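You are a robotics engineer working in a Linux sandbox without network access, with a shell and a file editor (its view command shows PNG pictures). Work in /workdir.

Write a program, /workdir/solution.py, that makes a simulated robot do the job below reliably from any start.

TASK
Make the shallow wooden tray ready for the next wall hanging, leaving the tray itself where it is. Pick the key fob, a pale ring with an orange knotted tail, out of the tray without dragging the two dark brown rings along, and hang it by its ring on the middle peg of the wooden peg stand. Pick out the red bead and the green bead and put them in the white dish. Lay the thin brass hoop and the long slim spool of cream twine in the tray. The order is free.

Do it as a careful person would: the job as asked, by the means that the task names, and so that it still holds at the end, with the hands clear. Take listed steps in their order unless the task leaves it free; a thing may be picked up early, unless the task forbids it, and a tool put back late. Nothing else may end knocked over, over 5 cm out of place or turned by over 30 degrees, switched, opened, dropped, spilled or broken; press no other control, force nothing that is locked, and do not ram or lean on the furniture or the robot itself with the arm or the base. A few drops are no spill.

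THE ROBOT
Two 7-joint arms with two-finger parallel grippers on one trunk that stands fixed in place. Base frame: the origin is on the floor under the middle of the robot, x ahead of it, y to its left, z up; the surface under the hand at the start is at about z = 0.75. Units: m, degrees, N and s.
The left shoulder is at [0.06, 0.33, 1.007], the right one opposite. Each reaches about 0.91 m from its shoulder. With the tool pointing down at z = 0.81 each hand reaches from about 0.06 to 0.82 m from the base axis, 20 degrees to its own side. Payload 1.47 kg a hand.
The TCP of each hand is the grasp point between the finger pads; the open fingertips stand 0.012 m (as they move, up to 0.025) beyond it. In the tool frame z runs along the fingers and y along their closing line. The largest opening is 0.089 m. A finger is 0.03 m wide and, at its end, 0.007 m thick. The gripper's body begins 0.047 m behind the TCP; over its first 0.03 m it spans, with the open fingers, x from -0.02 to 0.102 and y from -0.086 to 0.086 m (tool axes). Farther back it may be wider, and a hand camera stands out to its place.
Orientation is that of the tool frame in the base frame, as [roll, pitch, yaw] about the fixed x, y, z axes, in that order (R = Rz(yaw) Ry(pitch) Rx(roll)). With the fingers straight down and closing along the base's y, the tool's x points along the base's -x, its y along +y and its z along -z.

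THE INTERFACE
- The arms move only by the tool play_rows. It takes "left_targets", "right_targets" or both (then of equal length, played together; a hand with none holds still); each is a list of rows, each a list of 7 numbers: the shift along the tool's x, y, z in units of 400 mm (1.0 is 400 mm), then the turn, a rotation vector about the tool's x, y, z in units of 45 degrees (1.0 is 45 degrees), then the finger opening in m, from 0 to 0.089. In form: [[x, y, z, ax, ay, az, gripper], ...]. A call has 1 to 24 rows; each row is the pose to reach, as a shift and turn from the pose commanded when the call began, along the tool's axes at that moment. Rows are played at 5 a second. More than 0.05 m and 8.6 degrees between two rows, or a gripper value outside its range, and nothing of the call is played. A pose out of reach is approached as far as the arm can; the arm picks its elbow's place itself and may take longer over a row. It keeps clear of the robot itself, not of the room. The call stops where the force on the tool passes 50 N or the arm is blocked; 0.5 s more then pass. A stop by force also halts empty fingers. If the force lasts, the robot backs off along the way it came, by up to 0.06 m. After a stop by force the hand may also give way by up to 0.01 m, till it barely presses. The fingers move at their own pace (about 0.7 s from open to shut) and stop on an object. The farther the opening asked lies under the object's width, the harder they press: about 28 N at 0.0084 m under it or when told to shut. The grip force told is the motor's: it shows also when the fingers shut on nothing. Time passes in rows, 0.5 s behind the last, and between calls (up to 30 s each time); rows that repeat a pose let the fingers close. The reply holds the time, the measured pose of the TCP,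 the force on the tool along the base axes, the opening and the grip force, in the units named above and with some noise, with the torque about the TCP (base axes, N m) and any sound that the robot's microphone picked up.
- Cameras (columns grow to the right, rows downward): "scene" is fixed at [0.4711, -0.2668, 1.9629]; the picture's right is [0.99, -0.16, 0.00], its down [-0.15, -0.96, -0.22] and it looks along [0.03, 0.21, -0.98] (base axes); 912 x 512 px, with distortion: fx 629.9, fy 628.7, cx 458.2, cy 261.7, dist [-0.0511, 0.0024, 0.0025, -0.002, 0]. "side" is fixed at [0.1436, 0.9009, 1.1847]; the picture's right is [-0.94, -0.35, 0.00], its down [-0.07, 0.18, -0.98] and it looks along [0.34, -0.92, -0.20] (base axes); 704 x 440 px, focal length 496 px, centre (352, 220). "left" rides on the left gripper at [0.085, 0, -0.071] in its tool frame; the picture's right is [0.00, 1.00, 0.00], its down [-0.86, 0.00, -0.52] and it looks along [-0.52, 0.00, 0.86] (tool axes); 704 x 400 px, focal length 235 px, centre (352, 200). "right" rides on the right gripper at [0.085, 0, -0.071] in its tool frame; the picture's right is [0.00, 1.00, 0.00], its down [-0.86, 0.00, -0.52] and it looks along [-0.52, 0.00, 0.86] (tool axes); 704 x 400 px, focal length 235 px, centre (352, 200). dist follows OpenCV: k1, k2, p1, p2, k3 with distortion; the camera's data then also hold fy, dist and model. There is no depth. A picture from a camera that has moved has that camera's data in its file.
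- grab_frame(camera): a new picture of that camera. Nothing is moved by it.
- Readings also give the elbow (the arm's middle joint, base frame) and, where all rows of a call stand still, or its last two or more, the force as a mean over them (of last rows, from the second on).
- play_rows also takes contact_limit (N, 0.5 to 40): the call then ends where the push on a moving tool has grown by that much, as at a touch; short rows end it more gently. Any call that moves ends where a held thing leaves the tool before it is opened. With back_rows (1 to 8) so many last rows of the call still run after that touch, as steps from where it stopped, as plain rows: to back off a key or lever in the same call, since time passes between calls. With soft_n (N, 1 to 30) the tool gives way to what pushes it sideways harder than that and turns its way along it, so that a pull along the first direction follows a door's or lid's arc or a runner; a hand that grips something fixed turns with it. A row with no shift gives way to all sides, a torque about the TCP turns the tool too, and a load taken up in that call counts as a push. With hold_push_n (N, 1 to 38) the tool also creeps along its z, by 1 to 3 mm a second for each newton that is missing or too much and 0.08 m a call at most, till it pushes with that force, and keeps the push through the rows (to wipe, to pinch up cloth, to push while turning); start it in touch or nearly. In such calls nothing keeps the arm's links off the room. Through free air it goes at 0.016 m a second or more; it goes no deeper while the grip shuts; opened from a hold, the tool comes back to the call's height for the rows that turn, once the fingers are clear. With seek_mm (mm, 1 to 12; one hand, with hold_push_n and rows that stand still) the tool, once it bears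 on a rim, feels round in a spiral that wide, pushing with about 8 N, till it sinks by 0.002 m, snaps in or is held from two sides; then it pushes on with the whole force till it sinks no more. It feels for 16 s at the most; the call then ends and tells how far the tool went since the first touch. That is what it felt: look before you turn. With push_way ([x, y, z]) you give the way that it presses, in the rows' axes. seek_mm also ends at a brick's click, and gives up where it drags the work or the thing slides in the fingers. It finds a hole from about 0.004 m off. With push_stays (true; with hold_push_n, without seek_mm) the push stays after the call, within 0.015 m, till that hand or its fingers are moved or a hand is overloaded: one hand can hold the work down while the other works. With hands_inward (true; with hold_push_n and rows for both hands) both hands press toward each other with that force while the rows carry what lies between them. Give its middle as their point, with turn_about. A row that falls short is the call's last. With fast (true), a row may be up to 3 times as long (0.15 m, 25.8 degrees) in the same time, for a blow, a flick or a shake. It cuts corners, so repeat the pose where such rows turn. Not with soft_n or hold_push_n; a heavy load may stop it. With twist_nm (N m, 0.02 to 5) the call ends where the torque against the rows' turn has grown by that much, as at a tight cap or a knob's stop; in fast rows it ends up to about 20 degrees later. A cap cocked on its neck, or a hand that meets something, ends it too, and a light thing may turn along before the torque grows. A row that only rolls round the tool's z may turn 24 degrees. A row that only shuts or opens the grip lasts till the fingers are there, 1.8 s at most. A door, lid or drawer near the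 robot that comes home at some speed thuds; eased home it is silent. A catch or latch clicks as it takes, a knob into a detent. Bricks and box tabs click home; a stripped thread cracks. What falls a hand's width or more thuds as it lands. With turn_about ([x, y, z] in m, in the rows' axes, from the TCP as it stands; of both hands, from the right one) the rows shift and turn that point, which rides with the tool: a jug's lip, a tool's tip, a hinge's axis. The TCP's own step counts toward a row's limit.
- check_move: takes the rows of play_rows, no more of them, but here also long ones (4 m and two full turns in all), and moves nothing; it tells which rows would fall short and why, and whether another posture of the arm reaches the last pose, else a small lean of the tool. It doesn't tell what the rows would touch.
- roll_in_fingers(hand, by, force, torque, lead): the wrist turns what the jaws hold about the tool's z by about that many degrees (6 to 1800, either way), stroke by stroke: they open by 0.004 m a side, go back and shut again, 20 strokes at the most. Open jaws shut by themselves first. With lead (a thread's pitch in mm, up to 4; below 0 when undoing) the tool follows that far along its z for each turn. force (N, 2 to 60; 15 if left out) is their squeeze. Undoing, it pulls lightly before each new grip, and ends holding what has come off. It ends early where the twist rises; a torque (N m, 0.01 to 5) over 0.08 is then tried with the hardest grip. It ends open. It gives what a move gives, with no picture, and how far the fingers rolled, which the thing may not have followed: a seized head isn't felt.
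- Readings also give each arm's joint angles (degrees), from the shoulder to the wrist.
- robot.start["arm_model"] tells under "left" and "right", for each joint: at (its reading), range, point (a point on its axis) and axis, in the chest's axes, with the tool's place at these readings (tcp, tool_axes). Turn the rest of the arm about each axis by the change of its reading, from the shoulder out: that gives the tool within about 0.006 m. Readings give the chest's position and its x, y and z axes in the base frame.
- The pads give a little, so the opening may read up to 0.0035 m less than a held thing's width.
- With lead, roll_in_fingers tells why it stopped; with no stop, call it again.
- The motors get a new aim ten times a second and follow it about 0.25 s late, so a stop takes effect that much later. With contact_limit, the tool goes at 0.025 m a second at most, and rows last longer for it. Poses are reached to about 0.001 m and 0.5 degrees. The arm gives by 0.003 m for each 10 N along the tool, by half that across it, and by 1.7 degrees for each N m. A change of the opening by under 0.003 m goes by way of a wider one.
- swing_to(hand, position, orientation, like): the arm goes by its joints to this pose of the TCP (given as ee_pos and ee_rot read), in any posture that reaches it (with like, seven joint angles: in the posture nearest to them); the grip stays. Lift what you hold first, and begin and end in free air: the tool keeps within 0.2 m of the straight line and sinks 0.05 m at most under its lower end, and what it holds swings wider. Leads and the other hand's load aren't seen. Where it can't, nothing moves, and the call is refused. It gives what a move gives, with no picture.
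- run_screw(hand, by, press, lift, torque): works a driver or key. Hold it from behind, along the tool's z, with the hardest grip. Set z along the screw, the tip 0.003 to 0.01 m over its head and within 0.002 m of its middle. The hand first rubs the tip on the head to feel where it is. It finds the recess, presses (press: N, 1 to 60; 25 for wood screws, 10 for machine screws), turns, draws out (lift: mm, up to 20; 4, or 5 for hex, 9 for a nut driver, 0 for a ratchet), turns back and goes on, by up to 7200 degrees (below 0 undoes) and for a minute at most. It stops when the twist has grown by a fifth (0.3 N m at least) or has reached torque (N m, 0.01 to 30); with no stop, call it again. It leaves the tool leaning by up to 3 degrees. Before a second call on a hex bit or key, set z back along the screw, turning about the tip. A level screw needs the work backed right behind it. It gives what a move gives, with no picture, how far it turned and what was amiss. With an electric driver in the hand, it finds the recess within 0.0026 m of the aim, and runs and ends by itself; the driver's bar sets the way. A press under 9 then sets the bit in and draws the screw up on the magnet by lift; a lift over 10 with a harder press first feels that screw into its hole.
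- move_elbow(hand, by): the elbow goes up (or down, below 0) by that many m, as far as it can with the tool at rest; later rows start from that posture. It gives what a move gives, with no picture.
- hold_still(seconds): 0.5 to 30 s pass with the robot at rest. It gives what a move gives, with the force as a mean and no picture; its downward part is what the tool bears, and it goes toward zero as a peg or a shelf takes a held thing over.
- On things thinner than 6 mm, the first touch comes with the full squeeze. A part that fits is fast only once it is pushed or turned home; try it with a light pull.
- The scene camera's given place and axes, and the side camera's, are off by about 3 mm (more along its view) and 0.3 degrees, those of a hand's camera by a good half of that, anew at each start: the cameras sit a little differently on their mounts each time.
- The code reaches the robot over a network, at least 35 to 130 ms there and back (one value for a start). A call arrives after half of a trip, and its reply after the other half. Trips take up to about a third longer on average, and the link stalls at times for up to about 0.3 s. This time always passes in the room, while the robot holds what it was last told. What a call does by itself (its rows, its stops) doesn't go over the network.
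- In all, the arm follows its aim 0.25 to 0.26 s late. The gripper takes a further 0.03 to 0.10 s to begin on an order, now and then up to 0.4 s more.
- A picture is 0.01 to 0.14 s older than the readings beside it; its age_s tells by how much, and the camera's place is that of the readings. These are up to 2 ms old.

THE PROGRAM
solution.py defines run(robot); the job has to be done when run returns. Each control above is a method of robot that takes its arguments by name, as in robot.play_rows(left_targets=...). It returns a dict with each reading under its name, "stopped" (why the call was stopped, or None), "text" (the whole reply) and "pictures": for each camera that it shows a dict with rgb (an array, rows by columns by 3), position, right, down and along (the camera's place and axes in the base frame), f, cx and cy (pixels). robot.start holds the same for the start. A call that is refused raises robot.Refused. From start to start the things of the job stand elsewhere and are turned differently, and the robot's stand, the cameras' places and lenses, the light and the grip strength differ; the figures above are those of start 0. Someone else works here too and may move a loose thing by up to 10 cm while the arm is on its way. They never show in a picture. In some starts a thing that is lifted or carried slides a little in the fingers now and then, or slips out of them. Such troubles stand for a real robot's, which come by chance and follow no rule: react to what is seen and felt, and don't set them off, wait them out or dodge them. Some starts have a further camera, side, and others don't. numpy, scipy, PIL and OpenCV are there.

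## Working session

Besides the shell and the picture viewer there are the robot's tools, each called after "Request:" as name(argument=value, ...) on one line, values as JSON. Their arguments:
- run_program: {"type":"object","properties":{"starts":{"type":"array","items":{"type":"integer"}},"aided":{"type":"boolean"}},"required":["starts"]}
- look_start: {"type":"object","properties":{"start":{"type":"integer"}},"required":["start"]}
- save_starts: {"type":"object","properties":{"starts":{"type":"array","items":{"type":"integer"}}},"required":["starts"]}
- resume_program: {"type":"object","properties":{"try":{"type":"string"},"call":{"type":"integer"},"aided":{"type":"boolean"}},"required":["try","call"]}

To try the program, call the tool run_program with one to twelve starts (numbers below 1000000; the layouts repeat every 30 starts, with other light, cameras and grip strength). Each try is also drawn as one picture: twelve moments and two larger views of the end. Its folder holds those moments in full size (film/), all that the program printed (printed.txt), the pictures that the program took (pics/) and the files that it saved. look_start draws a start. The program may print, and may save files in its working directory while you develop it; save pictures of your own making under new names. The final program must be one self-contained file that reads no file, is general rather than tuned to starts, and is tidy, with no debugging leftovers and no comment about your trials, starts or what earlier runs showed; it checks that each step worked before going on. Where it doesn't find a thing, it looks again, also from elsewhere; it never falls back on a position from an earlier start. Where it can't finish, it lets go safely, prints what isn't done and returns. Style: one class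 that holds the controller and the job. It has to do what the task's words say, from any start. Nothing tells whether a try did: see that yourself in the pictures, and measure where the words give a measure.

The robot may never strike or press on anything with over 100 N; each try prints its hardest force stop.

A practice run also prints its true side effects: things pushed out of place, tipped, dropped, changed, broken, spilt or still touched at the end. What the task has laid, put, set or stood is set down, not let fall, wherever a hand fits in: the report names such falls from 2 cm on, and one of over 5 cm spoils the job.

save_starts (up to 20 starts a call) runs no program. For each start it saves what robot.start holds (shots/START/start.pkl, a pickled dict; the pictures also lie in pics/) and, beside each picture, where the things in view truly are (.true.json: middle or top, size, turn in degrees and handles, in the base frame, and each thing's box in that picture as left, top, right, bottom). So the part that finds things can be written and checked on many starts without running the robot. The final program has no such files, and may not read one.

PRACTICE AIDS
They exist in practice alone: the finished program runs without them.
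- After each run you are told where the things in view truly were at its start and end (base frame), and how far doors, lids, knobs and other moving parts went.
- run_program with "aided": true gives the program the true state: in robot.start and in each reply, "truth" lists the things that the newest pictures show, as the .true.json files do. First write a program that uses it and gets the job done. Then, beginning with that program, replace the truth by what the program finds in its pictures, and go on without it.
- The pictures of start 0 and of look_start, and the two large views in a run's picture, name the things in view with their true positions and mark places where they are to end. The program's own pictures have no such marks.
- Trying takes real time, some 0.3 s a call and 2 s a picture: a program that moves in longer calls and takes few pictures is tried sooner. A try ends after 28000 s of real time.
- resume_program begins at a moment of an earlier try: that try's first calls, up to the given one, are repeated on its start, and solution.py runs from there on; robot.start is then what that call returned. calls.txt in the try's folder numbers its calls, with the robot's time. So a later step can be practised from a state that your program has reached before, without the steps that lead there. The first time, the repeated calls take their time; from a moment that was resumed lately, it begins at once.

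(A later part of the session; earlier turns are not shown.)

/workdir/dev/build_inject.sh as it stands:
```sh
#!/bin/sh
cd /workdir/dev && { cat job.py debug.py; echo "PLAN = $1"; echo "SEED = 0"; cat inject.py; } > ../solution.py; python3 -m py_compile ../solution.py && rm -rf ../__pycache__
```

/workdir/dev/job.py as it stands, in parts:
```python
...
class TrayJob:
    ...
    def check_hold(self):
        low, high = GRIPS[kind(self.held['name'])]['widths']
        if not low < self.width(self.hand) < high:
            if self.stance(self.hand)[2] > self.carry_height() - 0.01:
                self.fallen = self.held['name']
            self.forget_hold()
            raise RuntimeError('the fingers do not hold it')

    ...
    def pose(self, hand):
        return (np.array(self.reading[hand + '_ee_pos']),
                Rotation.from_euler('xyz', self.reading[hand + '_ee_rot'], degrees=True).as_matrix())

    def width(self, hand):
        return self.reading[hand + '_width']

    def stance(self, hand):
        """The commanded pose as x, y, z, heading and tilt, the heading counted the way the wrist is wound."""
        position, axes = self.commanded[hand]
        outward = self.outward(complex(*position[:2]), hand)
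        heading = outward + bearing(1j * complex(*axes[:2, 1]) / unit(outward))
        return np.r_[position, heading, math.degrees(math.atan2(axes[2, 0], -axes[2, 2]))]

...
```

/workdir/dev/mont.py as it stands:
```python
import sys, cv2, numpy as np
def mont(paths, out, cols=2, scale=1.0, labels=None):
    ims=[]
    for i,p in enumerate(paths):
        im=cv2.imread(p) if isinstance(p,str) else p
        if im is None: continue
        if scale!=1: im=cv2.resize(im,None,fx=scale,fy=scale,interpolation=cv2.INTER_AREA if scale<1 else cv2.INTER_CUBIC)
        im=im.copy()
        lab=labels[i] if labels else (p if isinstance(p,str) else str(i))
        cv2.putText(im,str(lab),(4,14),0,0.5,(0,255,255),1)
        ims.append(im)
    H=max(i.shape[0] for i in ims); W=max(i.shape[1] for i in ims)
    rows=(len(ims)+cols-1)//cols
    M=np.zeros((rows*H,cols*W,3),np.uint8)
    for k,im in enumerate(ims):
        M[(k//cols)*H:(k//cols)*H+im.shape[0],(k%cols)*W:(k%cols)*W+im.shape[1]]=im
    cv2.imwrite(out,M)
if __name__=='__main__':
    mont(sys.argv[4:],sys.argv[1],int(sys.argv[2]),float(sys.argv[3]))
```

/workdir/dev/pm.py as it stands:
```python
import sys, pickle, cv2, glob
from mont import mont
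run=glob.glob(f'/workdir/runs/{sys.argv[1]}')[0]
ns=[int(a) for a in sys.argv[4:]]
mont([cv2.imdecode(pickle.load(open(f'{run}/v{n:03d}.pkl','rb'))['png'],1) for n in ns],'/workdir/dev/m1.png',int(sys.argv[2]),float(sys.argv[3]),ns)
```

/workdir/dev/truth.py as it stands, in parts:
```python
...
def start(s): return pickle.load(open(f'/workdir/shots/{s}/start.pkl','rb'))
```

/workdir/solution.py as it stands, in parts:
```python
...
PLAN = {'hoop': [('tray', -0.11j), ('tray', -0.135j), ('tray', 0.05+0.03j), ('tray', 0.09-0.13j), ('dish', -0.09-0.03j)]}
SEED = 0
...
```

```bash
cd /workdir/runs; awk '/== fob/{c++} c==1' 020_start12/printed.txt | grep -E "INJECT|TRUTH|find hoop|find stand|held ring|^[a-z]|==|n=5 .*w=0.00" | cut -c1-150 | head -90
```

```text
== fob
  t=135.7 r n=5 [0.23, 0.023, 0.78, 86.1, 0.0] e=[-0.1, 0.0, 0.4] w=0.0082 F=[-0.3, 0.4, 0.3] j=[-66, -10, 132, 145, 15, 29, -33]   
    find stand in 13 half 0.13: e=(1.5,1.0) a=-1/0 s=0.58 | e=(1.3,1.0) a=-1/0 s=0.58 2.1s
    held ring [45.6 -0.8 26.2] [([0.493, -0.18, 1.094], -91.0, 86)]
    find stand in 14 half 0.02: e=(0.9,0.6) a=-0/0 s=0.64 | e=(0.9,0.5) a=-0/0 s=0.64 0.6s
    held ring [45.9 -0.9 28.7] [([0.581, -0.179, 1.098], -91.0, 86)]
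   TRUTH pic 15 knotted key fob [0.581, -0.179, 1.098] -> [0.687, -0.183, 1.079] yaw -91.0 tilt 90
    find stand in 15 half 0.12: e=(1.4,0.9) a=-0/0 s=0.65 | e=(2.0,0.6) a=-1/0 s=0.65 1.8s
== hoop
    find hoop in left half 0.6: e=(0.4,1.2) a=1/-55 s=0.61 | e=(-39.4,-105.1) a=-0/-55 s=0.07 0.2s
    find hoop in right half 0.6: e=(-5.5,0.3) a=-0/-55 s=0.65 | e=(-158.0,814.4) a=-0/-55 s=0.09 0.2s
    find hoop in 16 half 0.12: e=(3.5,0.1) a=-0/-55 s=0.89 | e=(55.1,-102.0) a=2/-55 s=0.12 0.1s
    find hoop in 17 half 0.02: e=(3.6,1.5) a=-2/-55 s=0.81 0.0s
  t=183.9 r n=5 [0.42, -0.322, 0.775, -10.1, -0.025] e=[0.3, 0.0, 0.3] w=0.0051 F=[0.4, -0.2, 3.3] j=[-9, 3, 10, 152, -1, 26, 12]   
  t=192.6 r n=5 [0.409, -0.323, 0.775, -0.45, 0.025] e=[-0.4, 0.3, 0.5] w=0.0074 F=[-0.5, -0.7, 4.5] j=[-9, 1, 10, 154, 0, 25, 2]   
INJECT drop hoop at [ 0.268  0.019  0.818 -0.04   0.025]
hoop: the fingers do not hold it.
   TRUTH pic 18 brass hoop [0.405, -0.384, 0.752] -> [0.268, -0.031, 0.772] yaw -54.0 tilt 14
    find hoop in 18 half 0.12: e=(1.2,1.1) a=269/-54 s=0.97 | e=(1.2,1.1) a=269/-54 s=0.97 1.0s
    find hoop in 19 half 0.02: e=(0.2,-1.7) a=264/-54 s=0.97 | e=(0.2,-1.7) a=259/-54 s=0.97 0.4s
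  t=216.7 r n=5 [0.27, 0.025, 0.781, -1.175, -0.05] e=[1.2, -0.6, 0.3] w=0.007 F=[-0.7, -0.9, 3.5] j=[17, 13, 41, 140, -17, 31, 73]   
  t=225.3 r n=5 [0.258, 0.025, 0.781, 8.725, -0.025] e=[0.7, 0.2, 0.3] w=0.0076 F=[-1.2, -0.9, 3.4] j=[16, 12, 43, 142, -17, 30, 64]   
INJECT drop hoop at [ 2.620e-01 -6.000e-03  8.170e-01  8.749e+00 -0.000e+00]
hoop: the fingers do not hold it.
   TRUTH pic 20 brass hoop [0.268, -0.031, 0.772] -> [0.27, -0.06, 0.778] yaw -58.0 tilt 1
    find hoop in 20 half 0.12: e=(1.8,-0.0) a=86/-58 s=0.72 | e=(1.8,-0.1) a=86/-58 s=0.72 1.3s
    find hoop in 21 half 0.02: e=(-1.1,7.0) a=99/-58 s=0.80 | e=(-1.3,6.8) a=99/-58 s=0.80 0.4s
  t=249.1 r n=5 [0.265, -0.112, 0.775, -4.15, -0.025] e=[0.0, -0.5, 0.2] w=0.0063 F=[0.2, 0.3, 2.0] j=[6, -10, 45, 163, 17, 25, 39]   
  t=258.1 r n=5 [0.274, -0.112, 0.775, 5.6, -0.025] e=[0.3, -0.2, 0.4] w=0.0071 F=[-1.6, -0.5, 4.2] j=[5, -8, 43, 162, 13, 24, 30]   
  t=267.5 r n=5 [0.254, -0.11, 0.775, -14.225, 0.025] e=[0.1, -0.8, 0.4] w=0.0054 F=[-0.6, -0.7, 5.6] j=[7, -11, 47, 164, 20, 25, 49]   
  t=276.6 r n=5 [0.266, -0.111, 0.774, -4.3, -0.0] e=[-0.1, 0.3, 0.4] w=0.0065 F=[-0.3, -1.2, 2.5] j=[6, -9, 44, 163, 16, 25, 40]   
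hoop: the fingers do not hold it.
    find hoop in 22 half 0.12: e=(-1.2,4.7) a=333/-54 s=0.94 | e=(-1.8,3.4) a=1/-54 s=0.73 0.7s
    find hoop in 23 half 0.02: e=(0.9,-3.0) a=323/-54 s=0.85 0.5s
  t=304.8 r n=5 [0.231, -0.017, 0.78, 43.25, -0.075] e=[0.3, 0.1, 0.3] w=0.0063 F=[-1.8, -0.4, 4.9] j=[19, 1, 42, 152, -2, 27, 20]   
  t=314.0 r n=5 [0.223, -0.027, 0.78, 53.3, -0.0] e=[0.8, 0.3, 0.4] w=0.0059 F=[-0.9, -0.5, 1.8] j=[19, -1, 43, 155, 2, 26, 7]   
  t=322.8 r n=5 [0.239, -0.014, 0.781, 33.225, -0.05] e=[0.1, 0.7, 0.1] w=0.0076 F=[-1.2, -1.0, 2.9] j=[19, 3, 41, 151, -4, 27, 30]   
INJECT drop hoop at [ 0.288  0.149  0.817 33.197  0.   ]
hoop: the fingers do not hold it.
   TRUTH pic 24 brass hoop [0.27, -0.059, 0.778] -> [0.31, 0.105, 0.771] yaw -59.0 tilt 13
    find hoop in 24 half 0.12: e=(4.2,4.4) a=10/-59 s=0.95 | e=(4.2,4.4) a=371/-59 s=0.95 1.3s
    find hoop in 25 half 0.02: e=(1.8,1.6) a=7/-59 s=0.99 | e=(2.0,1.7) a=11/-59 s=0.98 0.4s
  t=346.5 r n=5 [0.257, 0.088, 0.781, 110.3, -0.05] e=[1.1, 1.0, 0.1] w=0.0044 F=[-1.1, 0.0, 4.1] j=[37, 19, 27, 130, -16, 34, -34]   
  t=355.0 r n=5 [0.26, 0.075, 0.781, 120.325, 0.025] e=[-0.0, -0.6, 0.3] w=0.0078 F=[-0.1, -0.6, 1.8] j=[34, 18, 30, 132, -16, 33, -45]   
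INJECT drop hoop at [ 3.09000e-01 -9.30000e-02  8.18000e-01  1.20397e+02  7.50000e-02]
hoop: the fingers do not hold it.
   TRUTH pic 26 brass hoop [0.31, 0.105, 0.771] -> [0.352, -0.064, 0.767] yaw -57.0 tilt 15
   TRUTH pic 26 small wooden ring [0.233, 0.148, 0.761] -> [0.226, 0.15, 0.761] yaw -103.0 tilt 0
   TRUTH pic 26 large wooden ring [0.31, 0.137, 0.761] -> [0.314, 0.131, 0.761] yaw -89.0 tilt 0
    find hoop in 26 half 0.12: e=(1.6,5.2) a=141/-57 s=0.95 | e=(1.9,5.2) a=147/-57 s=0.95 0.8s
    find hoop in 27 half 0.02: e=(-1.3,3.5) a=142/-57 s=0.99 | e=(-0.8,3.4) a=142/-57 s=0.99 0.5s
  t=377.6 r n=5 [0.389, -0.105, 0.775, 40.95, -0.05] e=[-0.3, 0.5, 0.3] w=0.006 F=[0.6, -0.8, 3.1] j=[-6, 11, 39, 143, -15, 29, 4]   
  t=386.2 r n=5 [0.398, -0.098, 0.775, 51.125, 0.05] e=[0.9, 0.3, 0.3] w=0.0067 F=[-0.5, 0.0, 3.7] j=[-7, 13, 40, 141, -17, 30, -4]   
  t=395.7 r n=5 [0.38, -0.112, 0.775, 30.95, 0.0] e=[0.5, -0.1, 0.5] w=0.008 F=[-1.3, 0.5, 5.1] j=[-5, 9, 38, 146, -12, 28, 12]   
  t=398.6 r n=5 [0.453, -0.161, 0.818, 30.988, 0.0] e=[1.1, -2.2, -0.2] w=0.008 F=[0.3, -1.1, -0.7] j=[-11, 8, 34, 137, -7, 37, -2]   
INJECT drop hoop at [ 0.453 -0.161  0.818 30.988  0.   ]
hoop: the fingers do not hold it.
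   TRUTH pic 28 brass hoop [0.352, -0.064, 0.767] -> [0.428, -0.109, 0.774] yaw -56.0 tilt 23
    find hoop in 28 half 0.12: e=(8.4,4.3) a=23/-56 s=0.94 | e=(8.3,4.3) a=23/-56 s=0.94 0.9s
    find hoop in 29 half 0.02: e=(4.5,2.8) a=22/-56 s=0.95 | e=(4.5,2.8) a=382/-56 s=0.95 0.4s
  t=418.1 r n=5 [0.376, -0.129, 0.775, 112.8, 0.075] e=[-0.1, -0.1, 0.3] w=0.0044 F=[0.4, -0.9, 1.3] j=[14, 5, 18, 149, -4, 26, -78]   
  t=426.4 r n=5 [0.383, -0.138, 0.775, 123.05, 0.05] e=[-1.6, -0.7, 0.1] w=0.0077 F=[-2.1, -2.0, 6.8] j=[12, 5, 18, 149, -4, 26, -90]   
  t=444.0 r n=5 [0.217, -0.014, 0.818, 123.098, -0.05] e=[0.6, -1.2, 0.9] w=0.0077 F=[-0.2, 0.0, -0.6] j=[30, -8, 35, 152, 8, 35, -66]   
   TRUTH pic 33 brass hoop [0.265, 0.015, 0.993] -> [0.265, 0.019, 0.758] yaw -54.0 tilt 0
    find hoop in 33 half 0.12: e=(1.6,3.6) a=0/-54 s=0.84 | e=(-18.6,116.5) a=-1/-54 s=0.18 0.1s
== spool
   TRUTH pic 38 twine spool [0.258, 0.031, 0.814] -> [0.251, 0.048, 0.778] yaw -151.0 tilt 88
== spool
== hoop
    find hoop in 40 half 0.12: e=(1.0,3.9) a=-0/-53 s=0.76 | e=(97.1,-59.7) a=2/-53 s=0.14 1.5s
```

View /workdir/runs/020_start12/film.png

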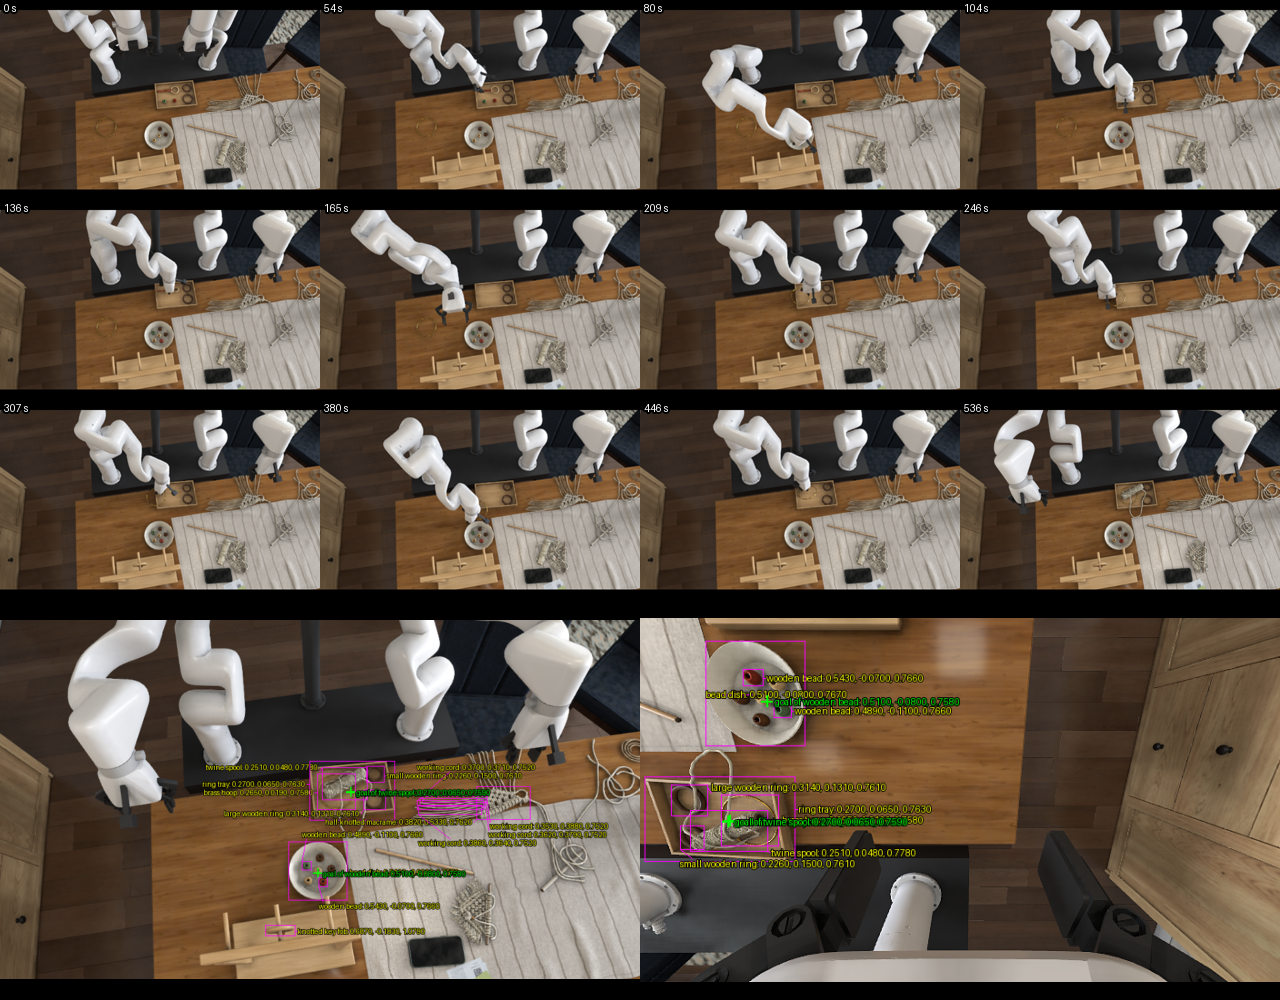

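```bash
cd /workdir/runs; awk '/t=426.4/{c++} c>=1' 020_start12/printed.txt | cut -c1-170 | head -30; cd ../dev; python3 pm.py 020_start12 3 0.7 30 31 32
```

```text
  t=426.4 r n=5 [0.383, -0.138, 0.775, 123.05, 0.05] e=[-1.6, -0.7, 0.1] w=0.0077 F=[-2.1, -2.0, 6.8] j=[12, 5, 18, 149, -4, 26, -90]   
  t=427.7 r n=4 [0.382, -0.139, 0.817, 123.073, 0.0] e=[-1.4, -1.2, -2.9] w=0.0077 F=[-0.2, -0.7, 0.3] j=[12, -2, 19, 148, 1, 34, -93]   
  t=431.1 r n=8 [0.223, -0.012, 0.818, 123.087, -0.0] e=[1.2, 1.3, 0.9] w=0.0077 F=[-0.1, 0.3, -0.3] j=[28, -7, 36, 151, 7, 35, -66]   
  pic 30 right
    find tray in 30 half 0.12: e=(-13.4,-91.4) a=85/-94 s=0.43 0.9s
  t=434.8 r n=4 [0.221, -0.012, 0.865, 123.093, -0.0] e=[-0.9, 1.6, 1.0] w=0.0077 F=[0.2, 0.0, -1.3] j=[30, -15, 34, 148, 12, 45, -69]   
  pic 31 right
    find tray in 31 half 0.12: e=(-12.4,-88.1) a=85/-94 s=0.46 1.1s
  t=439.3 r n=6 [0.223, -0.014, 0.989, 123.097, -0.0] e=[1.5, -1.6, -1.1] w=0.0077 F=[0.6, 0.3, -0.2] j=[31, -26, 27, 136, 13, 69, -72]   
  pic 32 right
    find tray in 32 half 0.12: e=(-3.5,1.5) a=86/-94 s=0.67 1.4s
    rings ['e=(-3.3,0.4) a=-0/-89 s=1.00', 'e=(11.1,-2.7) a=0/-103 s=1.00']
  t=444.0 r n=5 [0.217, -0.014, 0.818, 123.098, -0.05] e=[0.6, -1.2, 0.9] w=0.0077 F=[-0.2, 0.0, -0.6] j=[30, -8, 35, 152, 8, 35, -66]   
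  t=446.0 r n=7 [0.217, -0.015, 0.788, 123.099, -0.025] e=[-0.3, -0.8, 0.3] w=0.0077 F=[0.7, -0.2, -0.8] j=[28, -1, 36, 153, 2, 28, -61] {'contact_limit': 2}  
  t=447.7 r n=7 [0.217, -0.014, 0.781, 123.1, 0.0] e=[-0.1, 1.0, 9.0] w=0.0077 F=[0.6, 0.4, 0.1] j=[28, 1, 35, 153, -1, 27, -59] {'contact_limit': 2} stopped in row 5 (ri
  t=449.3 r n=5 [0.217, -0.014, 0.781, 123.099, 0.15] e=[0.1, 0.1, 0.4] w=0.0151 F=[0.2, 0.6, 1.2] j=[28, 0, 36, 153, 0, 26, -60]   
  t=450.9 r n=5 [0.218, -0.014, 0.828, 123.098, -0.0] e=[1.2, -0.5, 1.0] w=0.0151 F=[-0.2, -0.4, -0.3] j=[30, -10, 34, 151, 9, 37, -66]   
  t=453.8 r n=12 [0.225, -0.051, 0.865, 59.314, 25.05] e=[-1.0, -0.9, -0.5] w=0.0889 F=[0.3, 0.1, 0.0] j=[38, -37, 35, 173, 50, 19, -32]   
   TRUTH pic 33 brass hoop [0.265, 0.015, 0.993] -> [0.265, 0.019, 0.758] yaw -54.0 tilt 0
  pic 33 right
    find hoop in 33 half 0.12: e=(1.6,3.6) a=0/-54 s=0.84 | e=(-18.6,116.5) a=-1/-54 s=0.18 0.1s
    find tray in 33 half 0.1: e=(1.3,4.3) a=86/-94 s=0.68 | e=(37.1,-51.2) a=171/-94 s=0.39 1.5s
    rings ['e=(-3.3,0.4) a=-0/-89 s=1.00', 'e=(1.3,-2.4) a=2/-103 s=0.91']
== spool
    find spool in left half 0.6: e=(-285.0,255.0) a=0/-124 s=0.54 | e=(-279.0,45.0) a=0/-124 s=0.52 0.0s
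    find spool in right half 0.6: e=(-39.0,63.0) a=0/-124 s=0.54 | e=(-33.0,330.0) a=0/-124 s=0.49 0.0s
  t=459.3 r n=15 [0.379, -0.44, 1.1, 0.013, 15.05] e=[-1.6, -0.9, -1.0] w=0.0889 F=[0.1, 0.9, 0.2] j=[-19, -39, -3, 133, 4, 72, -22]   
  t=461.9 l n=10 [0.544, 0.331, 0.864, 0.273, 25.0] e=[-0.6, -2.5, -2.0] w=0.089 F=[1.1, 0.3, 0.3] j=[-10, 1, 10, 146, -2, 8, 2]   
  pic 34 left
    find spool in 34 half 0.12: e=(-3.4,-2.3) a=148/-124 s=0.94 | e=(-28.5,101.6) a=99/-124 s=0.49 0.6s
```

View /workdir/dev/m1.png

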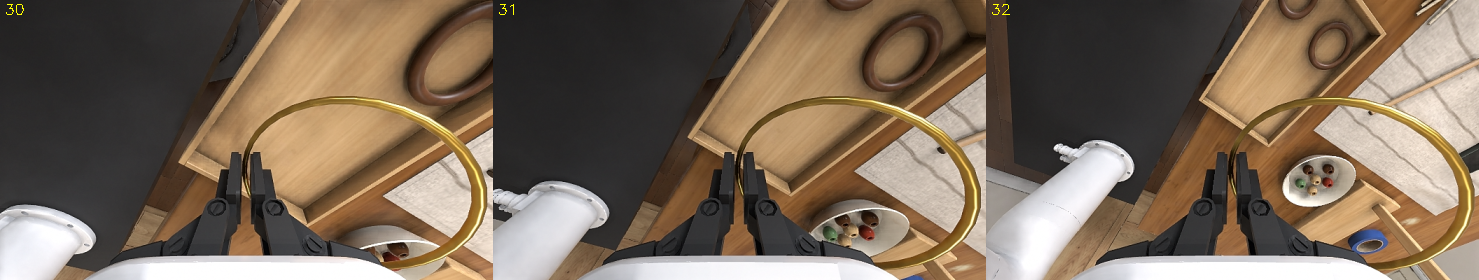

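```bash
cd /workdir/dev; cat > inject.py <<'E'

# ---- development only: let things go in mid-move to try the recovery
import random
class Inject(Debug):
    def __init__(self, robot):
        super().__init__(robot)
        self.rng = random.Random(str(robot.start['left_ee_pos']) + str(SEED))
        self.left = dict(PLAN)
        self.fuse = None

    def pick(self, name):
        self.fuse = None
        super().pick(name)
        if self.left.get(name):
            self.fuse = self.rng.randint(1, {'fob': 34, 'hoop': 10, 'spool': 14}.get(name, 12))

    def play(self, hand, poses, **options):
        if self.held and self.fuse is not None and not options:
            if self.fuse < len(poses):
                k, name = self.fuse, self.held['name']
                self.fuse = None
                self.left[name] -= 1
                position, axes = self.commanded[hand]
                poses = (poses[:k + 3] + [poses[min(k + 2, len(poses) - 1)]] * 3)[:24]
                wide = self.width(hand) + 0.012
                rows = [np.r_[axes.T @ (p - position) / 0.4, Rotation.from_matrix(axes.T @ t).as_rotvec(degrees=True) / 45,
                              wide if i >= k else 0].tolist() for i, (p, t) in enumerate(poses)]
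                self.reading = self.robot.play_rows(**{hand + '_targets': rows})
                self.commanded[hand] = self.pose(hand)
                print(f'INJECT drop {name} at', np.round(self.stance(hand), 3).tolist())
                self.reading = dict(self.reading, **{hand + '_width': 0.0})
                self.opening[hand] = wide
                self.check_hold()
            self.fuse -= len(poses)
        return super().play(hand, poses, **options)


def run(robot):
    for f in glob.glob('v[0-9][0-9][0-9].pkl'): os.remove(f)
    Inject(robot).run()
E
./build_inject.sh "{'red bead':1,'green bead':1,'fob':2,'hoop':1,'spool':2}"
```

```text
(no output)
```

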